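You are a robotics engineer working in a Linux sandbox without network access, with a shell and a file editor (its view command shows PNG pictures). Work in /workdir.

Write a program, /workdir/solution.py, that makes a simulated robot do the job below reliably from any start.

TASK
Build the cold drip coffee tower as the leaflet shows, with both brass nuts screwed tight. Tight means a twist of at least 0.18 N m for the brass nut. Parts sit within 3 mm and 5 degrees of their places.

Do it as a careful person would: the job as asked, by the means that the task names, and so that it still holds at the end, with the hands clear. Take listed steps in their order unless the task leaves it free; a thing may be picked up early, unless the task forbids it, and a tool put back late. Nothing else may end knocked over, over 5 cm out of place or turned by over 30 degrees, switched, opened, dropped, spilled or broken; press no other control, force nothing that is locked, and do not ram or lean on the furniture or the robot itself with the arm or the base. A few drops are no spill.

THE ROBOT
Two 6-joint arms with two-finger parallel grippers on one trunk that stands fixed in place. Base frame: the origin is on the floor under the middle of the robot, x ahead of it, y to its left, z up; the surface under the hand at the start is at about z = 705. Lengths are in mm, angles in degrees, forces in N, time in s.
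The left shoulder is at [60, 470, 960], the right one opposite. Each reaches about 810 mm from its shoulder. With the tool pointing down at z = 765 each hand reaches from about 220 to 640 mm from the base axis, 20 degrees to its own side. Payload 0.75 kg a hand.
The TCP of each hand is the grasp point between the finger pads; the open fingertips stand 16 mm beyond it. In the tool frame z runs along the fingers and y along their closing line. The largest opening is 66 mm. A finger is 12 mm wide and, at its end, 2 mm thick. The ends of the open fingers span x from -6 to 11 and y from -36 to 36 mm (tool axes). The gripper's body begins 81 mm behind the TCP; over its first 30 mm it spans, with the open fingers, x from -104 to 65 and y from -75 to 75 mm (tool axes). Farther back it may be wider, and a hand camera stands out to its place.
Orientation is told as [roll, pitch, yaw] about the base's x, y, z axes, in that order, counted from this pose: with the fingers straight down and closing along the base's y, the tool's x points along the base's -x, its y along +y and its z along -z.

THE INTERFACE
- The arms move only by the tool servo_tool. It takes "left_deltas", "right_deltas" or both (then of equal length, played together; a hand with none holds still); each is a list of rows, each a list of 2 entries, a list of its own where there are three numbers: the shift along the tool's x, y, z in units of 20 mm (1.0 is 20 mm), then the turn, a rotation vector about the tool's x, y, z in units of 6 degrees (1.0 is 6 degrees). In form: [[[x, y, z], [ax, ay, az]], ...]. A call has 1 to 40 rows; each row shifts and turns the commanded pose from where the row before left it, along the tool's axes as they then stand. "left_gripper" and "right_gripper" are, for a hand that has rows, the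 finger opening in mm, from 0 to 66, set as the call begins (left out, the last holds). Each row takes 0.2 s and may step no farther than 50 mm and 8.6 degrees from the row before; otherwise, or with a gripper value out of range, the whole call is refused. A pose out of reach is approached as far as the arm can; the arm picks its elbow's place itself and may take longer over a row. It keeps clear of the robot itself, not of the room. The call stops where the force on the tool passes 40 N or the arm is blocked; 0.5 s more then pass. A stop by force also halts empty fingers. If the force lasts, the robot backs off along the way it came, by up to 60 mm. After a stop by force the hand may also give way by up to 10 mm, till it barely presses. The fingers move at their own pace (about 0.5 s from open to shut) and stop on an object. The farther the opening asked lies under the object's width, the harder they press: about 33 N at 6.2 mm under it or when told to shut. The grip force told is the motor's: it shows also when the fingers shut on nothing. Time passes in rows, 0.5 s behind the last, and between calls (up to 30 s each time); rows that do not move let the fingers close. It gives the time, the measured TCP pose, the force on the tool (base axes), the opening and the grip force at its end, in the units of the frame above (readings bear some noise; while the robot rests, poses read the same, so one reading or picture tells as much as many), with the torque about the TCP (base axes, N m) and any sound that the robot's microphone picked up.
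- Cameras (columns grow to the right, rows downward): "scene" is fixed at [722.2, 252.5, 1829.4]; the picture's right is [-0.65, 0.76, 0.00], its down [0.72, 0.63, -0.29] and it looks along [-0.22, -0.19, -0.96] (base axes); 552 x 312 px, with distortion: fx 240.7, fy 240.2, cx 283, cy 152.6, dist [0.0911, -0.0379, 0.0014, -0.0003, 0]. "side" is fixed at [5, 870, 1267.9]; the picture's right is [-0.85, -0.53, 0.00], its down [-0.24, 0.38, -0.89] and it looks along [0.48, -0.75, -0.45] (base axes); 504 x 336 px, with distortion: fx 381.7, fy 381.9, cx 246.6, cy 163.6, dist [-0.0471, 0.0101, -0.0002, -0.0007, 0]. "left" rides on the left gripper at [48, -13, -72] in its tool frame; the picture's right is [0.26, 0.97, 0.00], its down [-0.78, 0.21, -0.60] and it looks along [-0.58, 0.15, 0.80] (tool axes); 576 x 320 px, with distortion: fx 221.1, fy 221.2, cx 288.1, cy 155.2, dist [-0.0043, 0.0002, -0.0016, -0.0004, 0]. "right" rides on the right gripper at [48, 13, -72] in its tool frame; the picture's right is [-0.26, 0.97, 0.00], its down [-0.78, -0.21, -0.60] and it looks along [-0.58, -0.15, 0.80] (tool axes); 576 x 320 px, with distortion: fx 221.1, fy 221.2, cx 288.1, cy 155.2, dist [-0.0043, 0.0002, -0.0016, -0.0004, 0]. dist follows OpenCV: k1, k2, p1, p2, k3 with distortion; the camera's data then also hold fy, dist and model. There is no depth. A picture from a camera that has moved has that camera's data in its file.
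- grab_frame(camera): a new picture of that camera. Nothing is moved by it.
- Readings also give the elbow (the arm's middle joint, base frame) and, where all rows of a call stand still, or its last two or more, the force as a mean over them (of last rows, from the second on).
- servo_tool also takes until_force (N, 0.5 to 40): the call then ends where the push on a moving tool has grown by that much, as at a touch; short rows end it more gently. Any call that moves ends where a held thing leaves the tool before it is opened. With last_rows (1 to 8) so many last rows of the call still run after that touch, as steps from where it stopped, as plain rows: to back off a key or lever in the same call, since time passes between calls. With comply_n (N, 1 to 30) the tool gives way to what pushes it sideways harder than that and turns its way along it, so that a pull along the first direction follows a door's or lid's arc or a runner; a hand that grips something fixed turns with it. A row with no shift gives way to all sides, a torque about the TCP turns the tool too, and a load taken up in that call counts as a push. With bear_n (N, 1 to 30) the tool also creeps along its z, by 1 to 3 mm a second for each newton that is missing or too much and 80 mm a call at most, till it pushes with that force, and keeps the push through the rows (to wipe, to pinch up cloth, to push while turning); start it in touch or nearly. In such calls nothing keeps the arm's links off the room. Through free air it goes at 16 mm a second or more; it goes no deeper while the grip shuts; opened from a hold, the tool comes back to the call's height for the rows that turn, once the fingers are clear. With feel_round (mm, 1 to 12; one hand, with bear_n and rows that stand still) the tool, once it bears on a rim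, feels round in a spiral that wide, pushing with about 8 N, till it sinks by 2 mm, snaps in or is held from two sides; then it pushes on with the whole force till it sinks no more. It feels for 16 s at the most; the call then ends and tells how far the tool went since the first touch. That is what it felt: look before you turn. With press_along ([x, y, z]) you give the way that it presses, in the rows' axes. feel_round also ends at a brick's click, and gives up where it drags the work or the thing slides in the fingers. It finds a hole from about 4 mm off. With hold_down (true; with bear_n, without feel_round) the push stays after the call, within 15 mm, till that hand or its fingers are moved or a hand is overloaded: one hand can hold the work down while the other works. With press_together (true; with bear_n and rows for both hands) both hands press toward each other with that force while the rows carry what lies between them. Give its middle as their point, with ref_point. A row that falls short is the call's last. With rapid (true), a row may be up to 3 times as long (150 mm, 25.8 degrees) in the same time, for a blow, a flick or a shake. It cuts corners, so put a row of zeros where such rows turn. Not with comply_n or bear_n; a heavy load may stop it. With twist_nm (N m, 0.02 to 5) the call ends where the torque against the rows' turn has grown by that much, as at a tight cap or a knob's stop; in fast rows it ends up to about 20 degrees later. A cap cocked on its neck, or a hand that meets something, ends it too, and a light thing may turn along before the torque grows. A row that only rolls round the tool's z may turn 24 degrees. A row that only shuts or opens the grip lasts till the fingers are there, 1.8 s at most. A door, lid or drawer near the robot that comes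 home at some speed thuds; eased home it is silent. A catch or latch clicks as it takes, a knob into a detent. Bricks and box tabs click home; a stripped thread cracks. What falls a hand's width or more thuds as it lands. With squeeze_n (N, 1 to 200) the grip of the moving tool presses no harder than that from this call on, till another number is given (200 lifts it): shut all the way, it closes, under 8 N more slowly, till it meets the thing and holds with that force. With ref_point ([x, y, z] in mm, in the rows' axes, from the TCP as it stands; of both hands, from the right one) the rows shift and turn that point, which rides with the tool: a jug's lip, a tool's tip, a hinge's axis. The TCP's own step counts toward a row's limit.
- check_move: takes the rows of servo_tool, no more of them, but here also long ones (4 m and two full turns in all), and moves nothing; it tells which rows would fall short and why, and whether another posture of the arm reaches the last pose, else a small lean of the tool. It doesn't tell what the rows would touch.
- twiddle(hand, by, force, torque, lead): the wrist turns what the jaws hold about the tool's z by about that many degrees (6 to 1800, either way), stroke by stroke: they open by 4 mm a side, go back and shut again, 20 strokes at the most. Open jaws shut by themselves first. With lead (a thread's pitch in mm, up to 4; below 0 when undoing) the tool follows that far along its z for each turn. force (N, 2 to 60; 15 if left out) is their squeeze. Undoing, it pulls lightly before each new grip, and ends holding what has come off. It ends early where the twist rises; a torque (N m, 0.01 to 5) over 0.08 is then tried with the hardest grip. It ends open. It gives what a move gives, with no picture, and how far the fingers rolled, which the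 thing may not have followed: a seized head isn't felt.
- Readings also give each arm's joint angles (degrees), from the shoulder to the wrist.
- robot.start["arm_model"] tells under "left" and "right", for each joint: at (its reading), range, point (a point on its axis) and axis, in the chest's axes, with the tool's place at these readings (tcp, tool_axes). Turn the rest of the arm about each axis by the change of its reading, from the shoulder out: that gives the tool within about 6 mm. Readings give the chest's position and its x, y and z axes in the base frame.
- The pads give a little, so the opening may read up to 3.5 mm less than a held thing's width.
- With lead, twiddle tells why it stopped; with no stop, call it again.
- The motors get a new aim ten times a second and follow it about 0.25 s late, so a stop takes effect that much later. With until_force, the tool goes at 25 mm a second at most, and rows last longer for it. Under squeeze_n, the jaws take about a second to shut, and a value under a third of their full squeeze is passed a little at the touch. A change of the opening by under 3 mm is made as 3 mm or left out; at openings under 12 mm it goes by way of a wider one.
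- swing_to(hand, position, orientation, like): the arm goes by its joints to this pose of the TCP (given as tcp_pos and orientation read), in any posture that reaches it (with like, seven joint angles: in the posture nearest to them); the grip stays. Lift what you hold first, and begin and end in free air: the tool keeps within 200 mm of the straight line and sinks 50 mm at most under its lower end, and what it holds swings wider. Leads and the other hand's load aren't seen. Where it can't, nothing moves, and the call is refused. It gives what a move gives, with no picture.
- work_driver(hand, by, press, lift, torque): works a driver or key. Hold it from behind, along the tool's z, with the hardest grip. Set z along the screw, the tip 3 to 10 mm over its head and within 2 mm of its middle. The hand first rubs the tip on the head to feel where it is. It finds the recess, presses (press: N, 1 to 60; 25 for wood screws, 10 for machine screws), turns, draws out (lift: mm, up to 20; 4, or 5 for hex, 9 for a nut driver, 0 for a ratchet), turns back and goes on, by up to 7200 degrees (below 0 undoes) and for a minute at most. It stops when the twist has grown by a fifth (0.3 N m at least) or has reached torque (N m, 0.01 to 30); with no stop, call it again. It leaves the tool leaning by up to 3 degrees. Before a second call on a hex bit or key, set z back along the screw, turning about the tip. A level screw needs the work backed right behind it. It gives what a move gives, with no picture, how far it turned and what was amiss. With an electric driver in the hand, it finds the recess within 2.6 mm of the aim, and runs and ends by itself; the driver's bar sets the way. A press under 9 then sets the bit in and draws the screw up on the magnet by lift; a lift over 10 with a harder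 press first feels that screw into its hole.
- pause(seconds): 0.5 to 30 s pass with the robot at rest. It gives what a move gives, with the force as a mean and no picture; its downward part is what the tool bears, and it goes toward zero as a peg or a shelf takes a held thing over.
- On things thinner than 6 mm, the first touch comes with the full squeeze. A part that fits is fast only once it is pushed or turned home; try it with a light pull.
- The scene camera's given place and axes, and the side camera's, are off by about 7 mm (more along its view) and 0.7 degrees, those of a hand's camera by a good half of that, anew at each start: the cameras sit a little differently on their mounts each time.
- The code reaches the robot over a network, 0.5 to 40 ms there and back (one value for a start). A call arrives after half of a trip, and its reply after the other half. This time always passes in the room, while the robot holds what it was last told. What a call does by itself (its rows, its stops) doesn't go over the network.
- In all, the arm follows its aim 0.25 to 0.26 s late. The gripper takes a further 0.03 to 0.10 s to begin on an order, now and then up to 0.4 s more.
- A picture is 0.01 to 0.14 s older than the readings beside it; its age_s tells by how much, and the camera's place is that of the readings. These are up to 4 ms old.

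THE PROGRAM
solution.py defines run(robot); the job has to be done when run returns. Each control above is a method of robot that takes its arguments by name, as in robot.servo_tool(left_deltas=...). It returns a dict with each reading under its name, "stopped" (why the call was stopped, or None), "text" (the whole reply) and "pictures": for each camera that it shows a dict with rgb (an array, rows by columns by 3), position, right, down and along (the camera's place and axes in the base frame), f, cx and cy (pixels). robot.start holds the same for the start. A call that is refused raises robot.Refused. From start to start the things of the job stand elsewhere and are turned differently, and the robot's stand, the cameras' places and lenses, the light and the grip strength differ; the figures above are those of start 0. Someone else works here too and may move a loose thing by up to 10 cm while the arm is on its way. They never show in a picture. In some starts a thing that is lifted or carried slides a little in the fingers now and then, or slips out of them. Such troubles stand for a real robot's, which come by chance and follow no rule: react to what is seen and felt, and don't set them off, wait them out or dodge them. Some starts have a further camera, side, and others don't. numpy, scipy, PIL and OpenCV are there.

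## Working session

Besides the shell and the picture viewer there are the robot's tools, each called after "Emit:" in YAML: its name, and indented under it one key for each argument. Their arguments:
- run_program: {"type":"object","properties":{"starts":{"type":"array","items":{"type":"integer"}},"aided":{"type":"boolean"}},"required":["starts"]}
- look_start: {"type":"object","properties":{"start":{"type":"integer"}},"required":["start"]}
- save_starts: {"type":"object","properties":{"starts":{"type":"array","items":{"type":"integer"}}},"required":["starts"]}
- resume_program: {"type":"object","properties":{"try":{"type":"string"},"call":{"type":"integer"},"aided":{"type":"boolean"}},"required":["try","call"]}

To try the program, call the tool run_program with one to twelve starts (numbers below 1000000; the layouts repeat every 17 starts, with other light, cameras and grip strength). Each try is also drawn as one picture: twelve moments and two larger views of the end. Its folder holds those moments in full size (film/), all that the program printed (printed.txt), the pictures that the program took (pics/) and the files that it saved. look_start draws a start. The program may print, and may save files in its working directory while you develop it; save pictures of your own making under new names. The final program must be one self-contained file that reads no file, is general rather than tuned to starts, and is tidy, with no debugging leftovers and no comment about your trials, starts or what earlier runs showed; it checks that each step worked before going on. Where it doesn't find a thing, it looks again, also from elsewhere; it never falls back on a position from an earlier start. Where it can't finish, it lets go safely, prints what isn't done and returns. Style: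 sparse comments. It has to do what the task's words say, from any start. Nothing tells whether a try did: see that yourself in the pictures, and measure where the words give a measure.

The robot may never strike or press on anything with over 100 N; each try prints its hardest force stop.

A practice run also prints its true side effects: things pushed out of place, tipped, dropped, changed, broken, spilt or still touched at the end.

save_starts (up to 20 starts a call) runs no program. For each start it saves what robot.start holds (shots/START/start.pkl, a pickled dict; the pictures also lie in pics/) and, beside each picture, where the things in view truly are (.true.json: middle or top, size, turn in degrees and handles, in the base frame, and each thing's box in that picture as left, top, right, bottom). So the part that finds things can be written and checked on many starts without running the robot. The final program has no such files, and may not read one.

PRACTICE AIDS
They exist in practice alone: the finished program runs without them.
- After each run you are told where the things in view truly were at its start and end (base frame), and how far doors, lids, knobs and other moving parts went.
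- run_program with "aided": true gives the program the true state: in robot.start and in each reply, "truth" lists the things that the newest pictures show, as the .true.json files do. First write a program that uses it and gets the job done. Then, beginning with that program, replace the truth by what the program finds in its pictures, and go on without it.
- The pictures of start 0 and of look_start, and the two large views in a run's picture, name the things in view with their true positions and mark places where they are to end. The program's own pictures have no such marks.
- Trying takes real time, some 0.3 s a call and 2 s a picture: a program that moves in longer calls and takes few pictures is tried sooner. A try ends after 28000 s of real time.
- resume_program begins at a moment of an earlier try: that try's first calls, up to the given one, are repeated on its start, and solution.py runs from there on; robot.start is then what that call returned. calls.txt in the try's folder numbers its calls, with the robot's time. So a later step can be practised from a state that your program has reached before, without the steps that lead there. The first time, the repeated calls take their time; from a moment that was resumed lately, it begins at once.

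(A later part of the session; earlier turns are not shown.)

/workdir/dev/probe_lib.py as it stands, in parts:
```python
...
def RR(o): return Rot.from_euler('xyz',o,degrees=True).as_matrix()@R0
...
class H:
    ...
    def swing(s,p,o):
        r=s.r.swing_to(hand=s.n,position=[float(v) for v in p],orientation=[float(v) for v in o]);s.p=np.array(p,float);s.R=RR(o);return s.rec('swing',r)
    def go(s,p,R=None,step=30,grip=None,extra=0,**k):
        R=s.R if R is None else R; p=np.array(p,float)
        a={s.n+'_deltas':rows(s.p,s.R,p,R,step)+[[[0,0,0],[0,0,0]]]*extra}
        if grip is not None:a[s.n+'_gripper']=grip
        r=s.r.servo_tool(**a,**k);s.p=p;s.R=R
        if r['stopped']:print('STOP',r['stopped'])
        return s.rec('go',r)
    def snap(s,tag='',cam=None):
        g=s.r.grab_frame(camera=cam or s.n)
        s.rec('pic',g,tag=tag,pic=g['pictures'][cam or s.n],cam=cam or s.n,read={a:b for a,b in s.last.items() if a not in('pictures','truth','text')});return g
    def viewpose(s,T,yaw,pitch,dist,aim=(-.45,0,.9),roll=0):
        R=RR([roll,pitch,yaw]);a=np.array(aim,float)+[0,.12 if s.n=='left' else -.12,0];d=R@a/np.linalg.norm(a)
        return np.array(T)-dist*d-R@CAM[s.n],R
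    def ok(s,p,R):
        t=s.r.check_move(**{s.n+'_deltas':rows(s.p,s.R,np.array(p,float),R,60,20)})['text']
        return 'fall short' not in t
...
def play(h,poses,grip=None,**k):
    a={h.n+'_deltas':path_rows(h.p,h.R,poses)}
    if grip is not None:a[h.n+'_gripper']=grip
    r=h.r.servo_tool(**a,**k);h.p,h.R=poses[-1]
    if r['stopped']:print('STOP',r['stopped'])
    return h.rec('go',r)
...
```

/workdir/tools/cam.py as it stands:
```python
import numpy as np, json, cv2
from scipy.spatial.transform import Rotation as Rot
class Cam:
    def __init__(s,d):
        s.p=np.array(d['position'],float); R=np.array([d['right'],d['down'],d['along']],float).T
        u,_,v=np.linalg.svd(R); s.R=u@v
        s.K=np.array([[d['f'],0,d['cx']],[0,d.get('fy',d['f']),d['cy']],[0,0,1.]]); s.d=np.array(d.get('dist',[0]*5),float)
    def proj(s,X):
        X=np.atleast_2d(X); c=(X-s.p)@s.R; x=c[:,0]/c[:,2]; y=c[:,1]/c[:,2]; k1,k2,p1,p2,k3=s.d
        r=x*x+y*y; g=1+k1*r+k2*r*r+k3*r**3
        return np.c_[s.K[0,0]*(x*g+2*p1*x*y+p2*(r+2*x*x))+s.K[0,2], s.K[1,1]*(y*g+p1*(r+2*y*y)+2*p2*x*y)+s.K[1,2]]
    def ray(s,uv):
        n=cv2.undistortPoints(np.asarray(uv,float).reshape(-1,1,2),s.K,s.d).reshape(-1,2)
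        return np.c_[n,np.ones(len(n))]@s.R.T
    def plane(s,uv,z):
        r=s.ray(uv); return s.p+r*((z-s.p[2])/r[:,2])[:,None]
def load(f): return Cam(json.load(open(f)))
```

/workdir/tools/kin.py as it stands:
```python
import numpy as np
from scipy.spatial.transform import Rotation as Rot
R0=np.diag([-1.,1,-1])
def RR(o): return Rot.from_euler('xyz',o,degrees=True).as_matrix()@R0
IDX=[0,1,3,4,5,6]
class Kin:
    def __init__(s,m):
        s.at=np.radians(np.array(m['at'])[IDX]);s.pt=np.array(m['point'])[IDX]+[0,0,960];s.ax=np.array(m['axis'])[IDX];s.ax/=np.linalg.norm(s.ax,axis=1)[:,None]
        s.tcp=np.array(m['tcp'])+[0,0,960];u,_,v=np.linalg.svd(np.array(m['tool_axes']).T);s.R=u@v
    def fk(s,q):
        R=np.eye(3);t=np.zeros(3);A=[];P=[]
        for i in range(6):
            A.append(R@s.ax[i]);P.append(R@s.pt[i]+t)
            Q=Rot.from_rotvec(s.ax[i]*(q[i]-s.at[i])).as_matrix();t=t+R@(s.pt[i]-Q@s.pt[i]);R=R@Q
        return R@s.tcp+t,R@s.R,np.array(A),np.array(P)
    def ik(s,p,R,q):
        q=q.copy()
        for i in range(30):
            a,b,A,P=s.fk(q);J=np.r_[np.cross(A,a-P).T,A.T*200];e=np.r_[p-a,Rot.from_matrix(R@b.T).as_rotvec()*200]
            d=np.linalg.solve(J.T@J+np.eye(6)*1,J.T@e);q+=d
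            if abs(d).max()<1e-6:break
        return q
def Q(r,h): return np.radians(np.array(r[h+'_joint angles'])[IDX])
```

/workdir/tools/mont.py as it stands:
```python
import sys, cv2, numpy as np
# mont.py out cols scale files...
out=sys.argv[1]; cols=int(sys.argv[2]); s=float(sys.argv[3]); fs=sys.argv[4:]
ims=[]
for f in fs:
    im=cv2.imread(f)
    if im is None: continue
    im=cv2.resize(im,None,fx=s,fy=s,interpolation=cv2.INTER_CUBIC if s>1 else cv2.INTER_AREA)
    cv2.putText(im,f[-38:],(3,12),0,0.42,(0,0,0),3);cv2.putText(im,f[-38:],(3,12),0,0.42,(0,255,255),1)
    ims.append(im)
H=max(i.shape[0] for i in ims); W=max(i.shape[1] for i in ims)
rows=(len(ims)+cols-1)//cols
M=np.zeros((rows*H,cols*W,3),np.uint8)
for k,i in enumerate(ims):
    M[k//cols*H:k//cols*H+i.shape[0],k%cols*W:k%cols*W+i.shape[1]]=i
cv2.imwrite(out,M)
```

Emit:
run_program:
  starts: [13]
  aided: true

```text
start 13: the program ran to its end; ended at 59 s after 68 calls; force stops 0; side effects: none; picture: runs/008_start13/film.png
truly, at the start (base frame, mm): amber jar middle [489.0, 206.0, 736.0], turned -84.0 degrees; jar strainer middle [397.0, 412.0, 722.0], turned -42.0 degrees; grounds cup middle [506.0, 388.0, 746.0], turned -3.0 degrees; stemmed filter middle [299.0, 346.0, 747.0], turned 104.0 degrees; drip spreader middle [226.0, 241.0, 720.0], turned 139.0 degrees; water tank middle [409.0, 305.0, 751.0], turned -86.0 degrees; needle valve middle [269.0, -202.0, 764.0], turned -90.0 degrees; tank lid middle [221.0, -361.0, 721.0], turned -33.0 degrees; tower shelf middle [519.0, -277.0, 719.0], turned -90.0 degrees; brass sleeve middle [354.0, -192.0, 756.0], turned -90.0 degrees; tower shelf middle [432.0, -277.0, 719.0], turned -90.0 degrees; brass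 sleeve middle [354.0, -307.0, 756.0], turned -90.0 degrees; brass nut middle [305.0, -408.0, 717.0], turned -46.0 degrees; brass nut middle [354.0, -364.0, 722.0], turned -90.0 degrees; tower parts board middle [394.0, -277.0, 719.0], turned -90.0 degrees; drip tower base middle [422.0, 40.0, 817.0], turned -90.0 degrees
truly, at the end (base frame, mm): amber jar middle [489.0, 206.0, 736.0], turned -84.0 degrees; jar strainer middle [397.0, 412.0, 722.0], turned -42.0 degrees; grounds cup middle [506.0, 388.0, 746.0], turned -3.0 degrees; stemmed filter middle [299.0, 346.0, 747.0], turned 104.0 degrees; drip spreader middle [226.0, 241.0, 720.0], turned 139.0 degrees; water tank middle [409.0, 305.0, 751.0], turned -86.0 degrees; needle valve middle [269.0, -202.0, 764.0], turned -90.0 degrees; tank lid middle [221.0, -361.0, 721.0], turned -33.0 degrees; tower shelf middle [519.0, -277.0, 719.0], turned -90.0 degrees; brass sleeve middle [354.0, -192.0, 756.0], turned -90.0 degrees; tower shelf middle [432.0, -277.0, 719.0], turned -90.0 degrees; brass sleeve middle [354.0, -307.0, 756.0], turned -90.0 degrees; brass nut middle [305.0, -408.0, 717.0], turned -46.0 degrees; brass nut middle [354.0, -364.0, 722.0], turned -90.0 degrees; tower parts board middle [394.0, -277.0, 719.0], turned -90.0 degrees; drip tower base middle [422.0, 40.0, 817.0], turned -90.0 degrees
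j2 .5
[[ 0.52  0.65  0.64  0.66  0.65  0.62  0.64  0.67  0.71  0.71  0.7   0.68]
 [ 0.69  0.68  1.09  1.15  0.95  1.07  0.55  0.29  0.39  0.33  0.31  0.31]
 [ 0.06  0.24 -0.03  0.04  0.25  0.1  -0.18 -0.04 -0.1  -0.04 -0.09 -0.15]]
j2 3
[[ 0.72  0.72  0.77  0.69  0.73  0.75]
 [ 0.87  1.22  1.26  0.35  0.12 -0.44]
 [ 0.19 -0.12 -0.04 -0.07 -0.04  0.25]]
j2 6 slow
[[ 0.81  0.8   0.83  0.77]
 [ 0.7   1.05 -0.23 -0.15]
 [ 0.38  0.31  0.43  0.22]]
j2+j4 3
[[ 0.75  0.72  0.82  0.73  0.83  0.75]
 [ 0.74  0.65  0.83 -0.06 -0.18 -0.18]
 [ 0.2   0.18  0.18  0.46  0.62  0.57]]
j1 3
[[ 1.64  2.01  1.91  0.16  0.24  0.44]
 [ 0.02  0.04 -0.05  0.1   0.14  0.06]
 [ 0.27  0.55  0.76  0.28  0.29  0.28]]
j1-j2 3
[[ 0.42  0.21  0.28  1.9   2.09  2.08]
 [ 0.68  1.09  0.94 -0.18 -0.36 -0.48]
 [ 0.17  0.13  0.12  0.19  0.18  0.17]]
j1-j2 .5
[[ 1.4   0.98  0.5   0.35  0.52  0.44  0.49  0.43  0.9   1.44  1.85  2.02  1.9   1.88  2.    1.94]
 [ 0.4   0.4   0.6   0.92  0.55  0.71  0.58  0.88  0.4  -0.17 -0.26 -0.31 -0.13 -0.18 -0.48 -0.28]
 [ 0.11  0.24  0.25  0.08  0.13  0.2   0.27  0.19  0.11  0.21  0.12  0.13  0.13  0.15  0.25  0.24]]
j1+j2 2
[[ 1.73  1.41  1.73  0.49  0.51  0.52]
 [ 0.91  1.25  0.55 -0.42 -0.59 -0.47]
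 [-0.09 -0.18  0.14  0.49  0.64  0.52]]
[419.5, 150.0, 995.2] [0.4, 0.5, 0.2]
['time: 55.6', 'left_tcp_pos: [419.8, 149.7, 987.4]', 'left_orientation: [0.4, 0.4, 0.2]', 'left_force: [1.2, -1.2, 3.0]', 'left_mean force: [2.03, -1.39, 3.73]', 'left_wrist_torque: [0.05, 0.07, 0.01]', 'left_opening: 66.0', 'left_finger_force: 0.1', 'left_joint angles: [41.7, 25.8, 0.0, 67.6, 0.0, 87.3, 41.8]', 'left_elbow: [197.0, 348.1, 1204.0]', "left joints allow a turn about the tool's z of: [210.0, -130.0]"] [419.8, 149.7, 987.4] [0.4, 0.4, 0.2] 55.6 None
 [419.9, 150.2, 979.5] [0.3, 0.3, 0.2] 56.7 None
 [419.4, 150.4, 970.4] [0.3, 0.3, 0.2] 57.8 None
[419.3, 150.4, 970.1] [0.4, 0.4, 0.2] 59.0 None
```

```bash
cd /workdir; R=$(ls -d runs/*|tail -1); head -c 1500 $R/printed.txt
```

```text
j2 .5
[[ 0.52  0.65  0.64  0.66  0.65  0.62  0.64  0.67  0.71  0.71  0.7   0.68]
 [ 0.69  0.68  1.09  1.15  0.95  1.07  0.55  0.29  0.39  0.33  0.31  0.31]
 [ 0.06  0.24 -0.03  0.04  0.25  0.1  -0.18 -0.04 -0.1  -0.04 -0.09 -0.15]]
j2 3
[[ 0.72  0.72  0.77  0.69  0.73  0.75]
 [ 0.87  1.22  1.26  0.35  0.12 -0.44]
 [ 0.19 -0.12 -0.04 -0.07 -0.04  0.25]]
j2 6 slow
[[ 0.81  0.8   0.83  0.77]
 [ 0.7   1.05 -0.23 -0.15]
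 [ 0.38  0.31  0.43  0.22]]
j2+j4 3
[[ 0.75  0.72  0.82  0.73  0.83  0.75]
 [ 0.74  0.65  0.83 -0.06 -0.18 -0.18]
 [ 0.2   0.18  0.18  0.46  0.62  0.57]]
j1 3
[[ 1.64  2.01  1.91  0.16  0.24  0.44]
 [ 0.02  0.04 -0.05  0.1   0.14  0.06]
 [ 0.27  0.55  0.76  0.28  0.29  0.28]]
j1-j2 3
[[ 0.42  0.21  0.28  1.9   2.09  2.08]
 [ 0.68  1.09  0.94 -0.18 -0.36 -0.48]
 [ 0.17  0.13  0.12  0.19  0.18  0.17]]
j1-j2 .5
[[ 1.4   0.98  0.5   0.35  0.52  0.44  0.49  0.43  0.9   1.44  1.85  2.02  1.9   1.88  2.    1.94]
 [ 0.4   0.4   0.6   0.92  0.55  0.71  0.58  0.88  0.4  -0.17 -0.26 -0.31 -0.13 -0.18 -0.48 -0.28]
 [ 0.11  0.24  0.25  0.08  0.13  0.2   0.27  0.19  0.11  0.21  0.12  0.13  0.13  0.15  0.25  0.24]]
j1+j2 2
[[ 1.73  1.41  1.73  0.49  0.51  0.52]
 [ 0.91  1.25  0.55 -0.42 -0.59 -0.47]
 [-0.09 -0.18  0.14  0.49  0.64  0.52]]
[419.5, 150.0, 995.2] [0.4, 0.5, 0.2]
['time: 55.6', 'left_tcp_pos: [419.8, 149.7, 987.4]', 'left_orientation: [0.4, 0.4, 0.2]', 'left_force: [1.2, -1.2, 3.0]', 'left_mean force: [2.03, -1.39, 3.73]', 'left_wrist_torque: [0.05, 0.07, 0.01]', 'le
```

```bash
cd /workdir; cat > dev/p4.py <<'E'
def main(robot):
  rng=np.random.default_rng(0)
  for n,sg in(('left',1),('right',-1)):
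    L=H(robot,n);K=Kin(robot.start['arm_model'][n])
    r=L.swing([330,300*sg,1000],[0,0,0])
    BACK=np.radians([-1,-2.6,-2.0,-.8,1.0,-1])
    def pose():return np.array(L.last[n+'_tcp_pos']),RR(L.last[n+'_orientation'])
    for P,yaw,fr in(([420,200*sg,1000],0,[1,1,.5,0]),([300,300*sg,880],-30,[1,1,.5,0]),([450,400*sg,880],20,[1,1,.6,.3,0,0]),([520,50*sg,1000],-40,[1,1,.6,.3,0,0]),([420,0,1040],0,[1,0]),([420,0,980],0,[1,0])):
        P=np.array(P,float);Rt=RR([0,0,yaw*sg]);L.go(P+[0,0,10],Rt);cp,cR=P.copy(),Rt.copy();o=[]
        for it in range(5):
            q=K.ik(cp,cR,Q(L.last,n));play(L,[K.fk(q+BACK*f)[:2] for f in fr]);p,R=pose()
            o.append('%s %.1f'%(p-P,np.degrees(Rot.from_matrix(R@Rt.T).magnitude())))
            cp=cp+P-p;cR=Rt@R.T@cR
        print(n,P,' '.join(o));o=[]
        for k in range(4):
            L.go(L.p-[0,0,5]);o.append(str(pose()[0]-P))
        print('      down',' '.join(o))
    L.go([330,300*sg,1000],RR([0,0,0]))
E
(cat dev/probe_lib.py tools/kin.py dev/p4.py) > solution.py
```

```text
(no output)
```

Emit:
run_program:
  starts: [13]
  aided: true

```text
start 13: the program crashed; ended at 41 s after 33 calls; force stops 0; side effects: none; picture: runs/009_start13/film.png
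truly, at the start (base frame, mm): amber jar middle [489.0, 206.0, 736.0], turned -84.0 degrees; jar strainer middle [397.0, 412.0, 722.0], turned -42.0 degrees; grounds cup middle [506.0, 388.0, 746.0], turned -3.0 degrees; stemmed filter middle [299.0, 346.0, 747.0], turned 104.0 degrees; drip spreader middle [226.0, 241.0, 720.0], turned 139.0 degrees; water tank middle [409.0, 305.0, 751.0], turned -86.0 degrees; needle valve middle [269.0, -202.0, 764.0], turned -90.0 degrees; tank lid middle [221.0, -361.0, 721.0], turned -33.0 degrees; tower shelf middle [519.0, -277.0, 719.0], turned -90.0 degrees; brass sleeve middle [354.0, -192.0, 756.0], turned -90.0 degrees; tower shelf middle [432.0, -277.0, 719.0], turned -90.0 degrees; brass sleeve middle [354.0, -307.0, 756.0], turned -90.0 degrees; brass nut middle [305.0, -408.0, 717.0], turned -46.0 degrees; brass nut middle [354.0, -364.0, 722.0], turned -90.0 degrees; tower parts board middle [394.0, -277.0, 719.0], turned -90.0 degrees; drip tower base middle [422.0, 40.0, 817.0], turned -90.0 degrees
truly, at the end (base frame, mm): amber jar middle [489.0, 206.0, 736.0], turned -84.0 degrees; jar strainer middle [397.0, 412.0, 722.0], turned -42.0 degrees; grounds cup middle [506.0, 388.0, 746.0], turned -3.0 degrees; stemmed filter middle [299.0, 346.0, 747.0], turned 104.0 degrees; drip spreader middle [226.0, 241.0, 720.0], turned 139.0 degrees; water tank middle [409.0, 305.0, 751.0], turned -86.0 degrees; needle valve middle [269.0, -202.0, 764.0], turned -90.0 degrees; tank lid middle [221.0, -361.0, 721.0], turned -33.0 degrees; tower shelf middle [519.0, -277.0, 719.0], turned -90.0 degrees; brass sleeve middle [354.0, -192.0, 756.0], turned -90.0 degrees; tower shelf middle [432.0, -277.0, 719.0],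 turned -90.0 degrees; brass sleeve middle [354.0, -307.0, 756.0], turned -90.0 degrees; brass nut middle [305.0, -408.0, 717.0], turned -46.0 degrees; brass nut middle [354.0, -364.0, 722.0], turned -90.0 degrees; tower parts board middle [394.0, -277.0, 719.0], turned -90.0 degrees; drip tower base middle [422.0, 40.0, 817.0], turned -90.0 degrees
left [ 420.  200. 1000.] [ 2.3  2.7 -2.5] 0.6 [-1.7 -0.3 -1.1] 0.1 [0.5 0.4 0. ] 0.1 [0.1 0.9 0.2] 0.1 [ 0.4 -0.2  0.9] 0.1
      down [ 0.2 -0.3 -4.6] [ 0.1 -0.2 -9.6] [ -0.3  -0.1 -14.5] [  0.5  -0.4 -20.4]
left [300. 300. 880.] [ 0.3  2.1 -0.2] 0.3 [-0.4 -1.1  0.2] 0.2 [-0.1  0.6 -0.5] 0.3 [ 1.3 -0.6 -1.2] 0.4 [0.1 1.7 1.5] 0.3
      down [-0.1  0.7 -3.9] [-0.1  0.8 -9.2] [ -0.1   0.8 -14.6] [ -0.8   1.1 -20.1]
left [450. 400. 880.] [-1.2  3.1 -3.1] 0.4 [ 0.8 -0.3 -0.4] 0.2 [0.3 0.7 0.5] 0.2 [-0.8  0.2  0.6] 0.2 [-0.5 -1.5 -0.6] 0.3
      down [-0.2 -1.6 -5.7] [  0.1  -1.6 -10.3] [  0.2  -1.8 -14.9] [  0.3  -1.6 -20.3]
Traceback (most recent call last):
  File "solution.py", line 57, in run
    try: main(robot)
         ~~~~^^^^^^^
  File "solution.py", line 92, in main
    q=K.ik(cp,cR,Q(L.last,n));play(L,[K.fk(q+BACK*f)[:2] for f in fr]);p,R=pose()
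                              ~~~~^^^^^^^^^^^^^^^^^^^^^^^^^^^^^^^^^^^^
  File "solution.py", line 52, in play
    r=h.r.servo_tool(**a,**k);h.p,h.R=poses[-1]
Refused: row 1 steps farther than a row can; nothing moved
```

```bash
cd /workdir; cat > dev/p5.py <<'E'
def main(robot):
    L=H(robot,'left');R=H(robot,'right')
    L.swing([330,330,1000],[0,0,0]);R.swing([330,-330,1000],[0,0,0])
    # right hand seen by the left camera
    R.go([330,-60,1100],RR([0,0,0]))
    p,Rm=L.viewpose([330,-60,1190],-90,-55,260,aim=(-.5,0,.86));print(p,L.ok(p,Rm));L.go(p,Rm);L.snap('g')
    R.go([330,-60,1100],RR([0,0,90]));L.snap('g')
    R.go([330,-60,1100],RR([0,0,90]),grip=0,extra=4);L.snap('g');R.snap('own')
    R.go([330,-60,1100],RR([0,0,90]),grip=30,extra=4);R.snap('own')
    R.go([330,-60,1100],RR([0,0,0]));R.go([330,-60,1100],RR([0,0,-90]));L.snap('g')
    R.go([330,-60,1100],RR([0,0,0]),grip=66)
    p,Rm=L.viewpose([330,-60,1120],-90,-55,150,aim=(-.5,0,.86));L.go(p,Rm);L.snap('g')
    R.go([330,-60,1100],RR([0,0,90]));L.snap('g')
    R.go([330,-60,1100],RR([0,0,0]))
    L.go([330,330,1000],RR([0,0,0]),grip=0);R.go([330,-330,1000])
    L.go([320,90,900],RR([0,-20,0]));L.go([330,90,733]);
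    r=L.go([400,90,733],until_force=20,step=10);print(r['text'])
    print([t for t in L.snap(cam='scene')['truth'] if 'base' in t['name']])
E
(cat dev/probe_lib.py tools/kin.py dev/p5.py) > solution.py
```

```text
(no output)
```

Emit:
run_program:
  starts: [13]
  aided: true

```text
start 13: the program ran to its end; ended at 47 s after 28 calls; force stops 0; side effects: ct base is still touched; picture: runs/010_start13/film.png
truly, at the start (base frame, mm): amber jar middle [489.0, 206.0, 736.0], turned -84.0 degrees; jar strainer middle [397.0, 412.0, 722.0], turned -42.0 degrees; grounds cup middle [506.0, 388.0, 746.0], turned -3.0 degrees; stemmed filter middle [299.0, 346.0, 747.0], turned 104.0 degrees; drip spreader middle [226.0, 241.0, 720.0], turned 139.0 degrees; water tank middle [409.0, 305.0, 751.0], turned -86.0 degrees; needle valve middle [269.0, -202.0, 764.0], turned -90.0 degrees; tank lid middle [221.0, -361.0, 721.0], turned -33.0 degrees; tower shelf middle [519.0, -277.0, 719.0], turned -90.0 degrees; brass sleeve middle [354.0, -192.0, 756.0], turned -90.0 degrees; tower shelf middle [432.0, -277.0, 719.0], turned -90.0 degrees; brass sleeve middle [354.0, -307.0, 756.0], turned -90.0 degrees; brass nut middle [305.0, -408.0, 717.0], turned -46.0 degrees; brass nut middle [354.0, -364.0, 722.0], turned -90.0 degrees; tower parts board middle [394.0, -277.0, 719.0], turned -90.0 degrees; drip tower base middle [422.0, 40.0, 817.0], turned -90.0 degrees
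truly, at the end (base frame, mm): amber jar middle [489.0, 206.0, 736.0], turned -84.0 degrees; jar strainer middle [397.0, 412.0, 722.0], turned -42.0 degrees; grounds cup middle [506.0, 388.0, 746.0], turned -3.0 degrees; stemmed filter middle [299.0, 346.0, 747.0], turned 104.0 degrees; drip spreader middle [226.0, 241.0, 720.0], turned 139.0 degrees; water tank middle [409.0, 305.0, 751.0], turned -86.0 degrees; needle valve middle [269.0, -202.0, 764.0], turned -90.0 degrees; tank lid middle [221.0, -361.0, 721.0], turned -33.0 degrees; tower shelf middle [519.0, -277.0, 719.0], turned -90.0 degrees; brass sleeve middle [354.0, -192.0, 756.0], turned -90.0 degrees; tower shelf middle [432.0, -277.0, 719.0], turned -90.0 degrees; brass sleeve middle [354.0, -307.0, 756.0], turned -90.0 degrees; brass nut middle [305.0, -408.0, 717.0], turned -46.0 degrees; brass nut middle [354.0, -364.0, 722.0], turned -90.0 degrees; drip tower base middle [445.0, 38.0, 817.0], turned -94.0 degrees; glassware board middle [395.0, 364.0, 709.0], turned -86.0 degrees
[ 311.86  110.7  1209.74] True
time: 46.9
left_tcp_pos: [378.6, 85.0, 724.0]
left_orientation: [1.2, -18.5, -2.0]
left_force: [-13.4, 7.5, 9.4]
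left_wrist_torque: [-0.01, -0.04, 0.08]
left_opening: 0.0
left_finger_force: 25.4
left_joint angles: [56.6, 45.2, 0.0, 90.8, -26.6, 37.1, 75.2]
left_elbow: [200.0, 256.9, 1129.1]
right_tcp_pos: [328.7, -329.3, 993.4]
right_orientation: [-0.6, 1.2, -0.1]
right_force: [6.1, 5.0, 1.1]
right_wrist_torque: [0.02, 0.14, -0.14]
right_opening: 66.0
right_finger_force: 0.1
right_joint angles: [27.6, -8.1, 0.0, 112.0, 0.0, 77.4, 27.7]
right_elbow: [74.9, -462.1, 1265.1]
left joints allow a turn about the tool's z of: [250.0, -100.0]
chest position: [-0.2, -0.0, 960.0]
chest axes: [[1.0, 0.0, 0.0002], [0.0, 1.0, 0.0], [-0.0002, 0.0, 1.0]]
[{'name': 'drip tower base', 'centre': [445.0, 38.0, 817.0], 'size': [200.0, 120.0, 223.0], 'yaw': -94.0, 'tilt': 0, 'foot_top_z': [705.0, 928.0]}]
```

```bash
cd /workdir; R=$(ls -d runs/*|tail -1); python3 tools/mont.py v/a.png 3 1.1 $(ls $R/pics/*.png | grep -v 000_)
```

```text
(no output)
```

View /workdir/v/a.png

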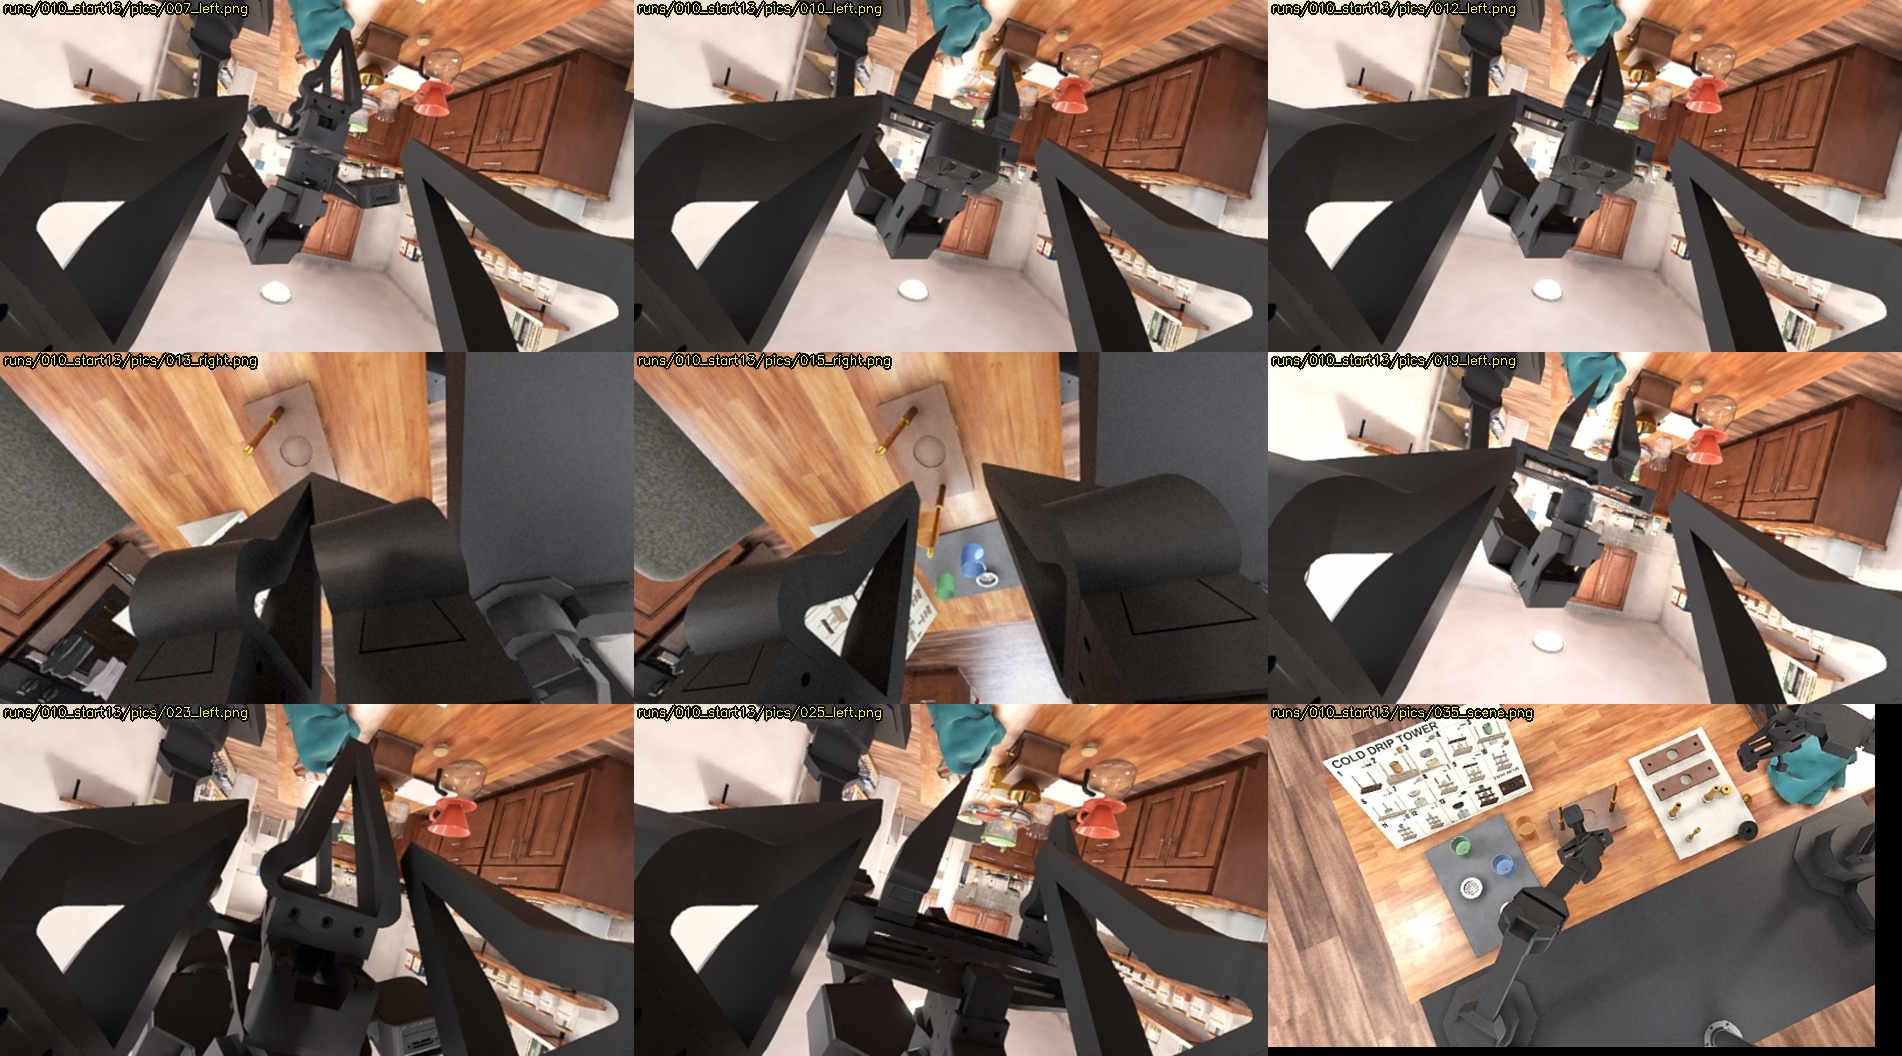

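```bash
cd /workdir; cat > dev/p5.py <<'E'
def main(robot):
    L=H(robot,'left');R=H(robot,'right')
    L.swing([330,330,1000],[0,0,0]);R.swing([330,-330,1000],[0,0,0])
    L.go([330,330,1000],RR([0,0,0]),grip=30)
    L.go([320,40,950],RR([0,-20,0]));L.go([330,40,737]);
    for x in(370,400,430,460):
        r=L.go([x,40,737],step=10);print(r['left_tcp_pos'],r['left_force'])
    L.go([320,40,760]);L.go([300,40,950])
    print([t for t in L.snap(cam='scene')['truth'] if 'base' in t['name']])
E
(cat dev/probe_lib.py tools/kin.py dev/p5.py) > solution.py
```

```text
(no output)
```

Emit:
run_program:
  starts: [13,3,20]
  aided: true

```text
start 13: the program ran to its end; ended at 17 s after 12 calls; force stops 0; side effects: none; picture: runs/011_start13/film.png
truly, at the start (base frame, mm): amber jar middle [489.0, 206.0, 736.0], turned -84.0 degrees; jar strainer middle [397.0, 412.0, 722.0], turned -42.0 degrees; grounds cup middle [506.0, 388.0, 746.0], turned -3.0 degrees; stemmed filter middle [299.0, 346.0, 747.0], turned 104.0 degrees; drip spreader middle [226.0, 241.0, 720.0], turned 139.0 degrees; water tank middle [409.0, 305.0, 751.0], turned -86.0 degrees; needle valve middle [269.0, -202.0, 764.0], turned -90.0 degrees; tank lid middle [221.0, -361.0, 721.0], turned -33.0 degrees; tower shelf middle [519.0, -277.0, 719.0], turned -90.0 degrees; brass sleeve middle [354.0, -192.0, 756.0], turned -90.0 degrees; tower shelf middle [432.0, -277.0, 719.0], turned -90.0 degrees; brass sleeve middle [354.0, -307.0, 756.0], turned -90.0 degrees; brass nut middle [305.0, -408.0, 717.0], turned -46.0 degrees; brass nut middle [354.0, -364.0, 722.0], turned -90.0 degrees; tower parts board middle [394.0, -277.0, 719.0], turned -90.0 degrees; drip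 tower base middle [422.0, 40.0, 817.0], turned -90.0 degrees
truly, at the end (base frame, mm): amber jar middle [489.0, 206.0, 736.0], turned -84.0 degrees; jar strainer middle [397.0, 412.0, 722.0], turned -42.0 degrees; grounds cup middle [506.0, 388.0, 746.0], turned -3.0 degrees; stemmed filter middle [299.0, 346.0, 747.0], turned 104.0 degrees; drip spreader middle [226.0, 241.0, 720.0], turned 139.0 degrees; water tank middle [409.0, 305.0, 751.0], turned -86.0 degrees; needle valve middle [269.0, -202.0, 764.0], turned -90.0 degrees; tank lid middle [221.0, -361.0, 721.0], turned -33.0 degrees; tower shelf middle [519.0, -277.0, 719.0], turned -90.0 degrees; brass sleeve middle [354.0, -192.0, 756.0], turned -90.0 degrees; tower shelf middle [432.0, -277.0, 719.0], turned -90.0 degrees; brass sleeve middle [354.0, -307.0, 756.0], turned -90.0 degrees; brass nut middle [305.0, -408.0, 717.0], turned -46.0 degrees; brass nut middle [354.0, -364.0, 722.0], turned -90.0 degrees; drip tower base middle [505.0, 37.0, 817.0], turned -90.0 degrees; tower parts board middle [394.0, -277.0, 719.0], turned -90.0 degrees
[353.4, 41.7, 727.1] [-9.7, 10.3, 4.2]
[372.6, 34.1, 725.2] [-13.6, 9.0, 5.3]
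[402.5, 32.7, 724.9] [-13.1, 10.3, 5.6]
[431.2, 30.8, 724.2] [-16.2, 11.2, 6.4]
[{'name': 'drip tower base', 'centre': [505.0, 37.0, 817.0], 'size': [200.0, 120.0, 223.0], 'yaw': -90.0, 'tilt': 0, 'foot_top_z': [705.0, 928.0]}]

start 3: the program ran to its end; ended at 17 s after 12 calls; force stops 0; side effects: none; picture: runs/011_start3/film.png
truly, at the start (base frame, mm): amber jar middle [423.0, 259.0, 745.0], turned 63.0 degrees; jar strainer middle [385.0, 475.0, 722.0], turned 77.0 degrees; grounds cup middle [247.0, 240.0, 746.0], turned 160.0 degrees; stemmed filter middle [350.0, 396.0, 747.0], turned -66.0 degrees; drip spreader middle [221.0, 352.0, 720.0], turned 122.0 degrees; water tank middle [550.0, 81.0, 742.0], turned 4.0 degrees; needle valve middle [272.0, -200.0, 764.0], turned -90.0 degrees; tank lid middle [221.0, -310.0, 720.0], turned 73.0 degrees; tower shelf middle [522.0, -275.0, 719.0], turned -90.0 degrees; brass sleeve middle [357.0, -190.0, 756.0], turned -90.0 degrees; tower shelf middle [435.0, -275.0, 719.0], turned -90.0 degrees; brass sleeve middle [357.0, -305.0, 756.0], turned -90.0 degrees; brass nut middle [288.0, -388.0, 722.0], turned 47.0 degrees; brass nut middle [370.0, -408.0, 715.0], turned -137.0 degrees; drip tower base middle [422.0, 40.0, 817.0], turned -90.0 degrees; tower parts board middle [397.0, -275.0, 719.0], turned -90.0 degrees
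truly, at the end (base frame, mm): amber jar middle [423.0, 259.0, 745.0], turned 63.0 degrees; jar strainer middle [385.0, 475.0, 722.0], turned 77.0 degrees; grounds cup middle [247.0, 240.0, 746.0], turned 160.0 degrees; stemmed filter middle [350.0, 396.0, 747.0], turned -66.0 degrees; drip spreader middle [221.0, 352.0, 720.0], turned 122.0 degrees; water tank middle [593.0, 81.0, 742.0], turned 1.0 degrees; needle valve middle [272.0, -200.0, 764.0], turned -90.0 degrees; tank lid middle [221.0, -310.0, 720.0], turned 73.0 degrees; tower shelf middle [522.0, -275.0, 719.0], turned -90.0 degrees; brass sleeve middle [357.0, -190.0, 756.0], turned -90.0 degrees; tower shelf middle [435.0, -275.0, 719.0], turned -90.0 degrees; brass sleeve middle [357.0, -305.0, 756.0], turned -90.0 degrees; brass nut middle [288.0, -388.0, 722.0], turned 47.0 degrees; brass nut middle [370.0, -408.0, 715.0], turned -137.0 degrees; drip tower base middle [502.0, 35.0, 817.0], turned -92.0 degrees; tower parts board middle [397.0, -275.0, 719.0], turned -90.0 degrees
[352.3, 40.7, 727.4] [-10.3, 10.1, 3.8]
[373.2, 35.6, 725.6] [-11.1, 8.4, 2.8]
[400.5, 31.6, 724.5] [-16.9, 9.9, 8.2]
[426.8, 27.3, 724.4] [-13.7, 9.7, 2.8]
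[{'name': 'drip tower base', 'centre': [502.0, 35.0, 817.0], 'size': [200.0, 120.0, 223.0], 'yaw': -92.0, 'tilt': 0, 'foot_top_z': [705.0, 928.0]}]

start 20: the program ran to its end; ended at 16 s after 12 calls; force stops 0; side effects: none; picture: runs/011_start20/film.png
truly, at the start (base frame, mm): amber jar middle [423.0, 259.0, 745.0], turned 63.0 degrees; jar strainer middle [385.0, 475.0, 722.0], turned 77.0 degrees; grounds cup middle [247.0, 240.0, 746.0], turned 160.0 degrees; stemmed filter middle [350.0, 396.0, 747.0], turned -66.0 degrees; drip spreader middle [221.0, 352.0, 720.0], turned 122.0 degrees; water tank middle [550.0, 81.0, 742.0], turned 4.0 degrees; needle valve middle [272.0, -200.0, 764.0], turned -90.0 degrees; tank lid middle [221.0, -310.0, 720.0], turned 73.0 degrees; tower shelf middle [522.0, -275.0, 719.0], turned -90.0 degrees; brass sleeve middle [357.0, -190.0, 756.0], turned -90.0 degrees; tower shelf middle [435.0, -275.0, 719.0], turned -90.0 degrees; brass sleeve middle [357.0, -305.0, 756.0], turned -90.0 degrees; brass nut middle [288.0, -388.0, 722.0], turned 47.0 degrees; brass nut middle [370.0, -408.0, 715.0], turned -137.0 degrees; drip tower base middle [422.0, 40.0, 817.0], turned -90.0 degrees; tower parts board middle [397.0, -275.0, 719.0], turned -90.0 degrees
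truly, at the end (base frame, mm): amber jar middle [423.0, 259.0, 745.0], turned 63.0 degrees; jar strainer middle [385.0, 475.0, 722.0], turned 77.0 degrees; grounds cup middle [247.0, 240.0, 746.0], turned 160.0 degrees; stemmed filter middle [350.0, 396.0, 747.0], turned -66.0 degrees; drip spreader middle [221.0, 352.0, 720.0], turned 122.0 degrees; water tank middle [590.0, 81.0, 742.0], turned 1.0 degrees; needle valve middle [272.0, -200.0, 764.0], turned -90.0 degrees; tank lid middle [221.0, -310.0, 720.0], turned 73.0 degrees; tower shelf middle [522.0, -275.0, 719.0], turned -90.0 degrees; brass sleeve middle [357.0, -190.0, 756.0], turned -90.0 degrees; tower shelf middle [435.0, -275.0, 719.0], turned -90.0 degrees; brass sleeve middle [357.0, -305.0, 756.0], turned -90.0 degrees; brass nut middle [288.0, -388.0, 722.0], turned 47.0 degrees; brass nut middle [370.0, -408.0, 715.0], turned -137.0 degrees; drip tower base middle [500.0, 36.0, 817.0], turned -92.0 degrees; tower parts board middle [397.0, -275.0, 719.0], turned -90.0 degrees
[352.9, 39.9, 727.4] [-10.1, 9.7, 3.2]
[375.4, 35.9, 725.1] [-12.4, 10.1, 5.4]
[399.5, 31.0, 724.3] [-12.5, 8.8, 3.9]
[424.9, 25.2, 724.5] [-14.8, 9.1, 2.9]
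[{'name': 'drip tower base', 'centre': [500.0, 36.0, 817.0], 'size': [200.0, 120.0, 223.0], 'yaw': -92.0, 'tilt': 0, 'foot_top_z': [705.0, 928.0]}]
```

```bash
cd /workdir; ls -l --time-style=full-iso runs/*/solution.py runs/*/printed.txt | tail -12
```

```text
-rw-r--r-- 1 agent agent 1907 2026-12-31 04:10:52.588055503 +0000 runs/008_start13/printed.txt
-rw-r--r-- 1 agent agent 5436 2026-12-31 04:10:09.715266630 +0000 runs/008_start13/solution.py
-rw-r--r-- 1 agent agent 1493 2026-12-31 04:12:20.884445567 +0000 runs/009_start13/printed.txt
-rw-r--r-- 1 agent agent 5188 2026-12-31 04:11:48.662936993 +0000 runs/009_start13/solution.py
-rw-r--r-- 1 agent agent  928 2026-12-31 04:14:45.872066656 +0000 runs/010_start13/printed.txt
-rw-r--r-- 1 agent agent 5206 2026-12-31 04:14:06.597872442 +0000 runs/010_start13/solution.py
-rw-r--r-- 1 agent agent  306 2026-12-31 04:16:35.656071904 +0000 runs/011_start13/printed.txt
-rw-r--r-- 1 agent agent 4584 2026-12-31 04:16:20.246420853 +0000 runs/011_start13/solution.py
-rw-r--r-- 1 agent agent  305 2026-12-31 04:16:35.384071891 +0000 runs/011_start20/printed.txt
-rw-r--r-- 1 agent agent 4584 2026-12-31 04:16:21.000740657 +0000 runs/011_start20/solution.py
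-rw-r--r-- 1 agent agent  305 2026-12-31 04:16:36.420071941 +0000 runs/011_start3/printed.txt
-rw-r--r-- 1 agent agent 4584 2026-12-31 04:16:21.173388605 +0000 runs/011_start3/solution.py
```

```bash
cd /workdir
python3 - <<'E'
import cv2,numpy as np
a=cv2.imread('runs/010_start13/pics/000_right.png');b=cv2.imread('runs/010_start13/pics/015_right.png');c=cv2.imread('runs/010_start13/pics/013_right.png')
def g(im):
    im=((im/255.)**.6*255).astype(np.uint8);im=cv2.resize(im,None,fx=3,fy=3,interpolation=cv2.INTER_CUBIC)
    for x in range(0,576,50):cv2.line(im,(x*3+1,0),(x*3+1,12),(0,0,255));cv2.putText(im,str(x),(x*3,24),0,.5,(0,0,255))
    for y in range(0,320,50):cv2.line(im,(0,y*3+1),(12,y*3+1),(0,0,255));cv2.putText(im,str(y),(14,y*3),0,.5,(0,0,255))
    return im
cv2.imwrite('v/a.png',np.vstack([g(a),g(b)]))
E
```

```text
(no output)
```

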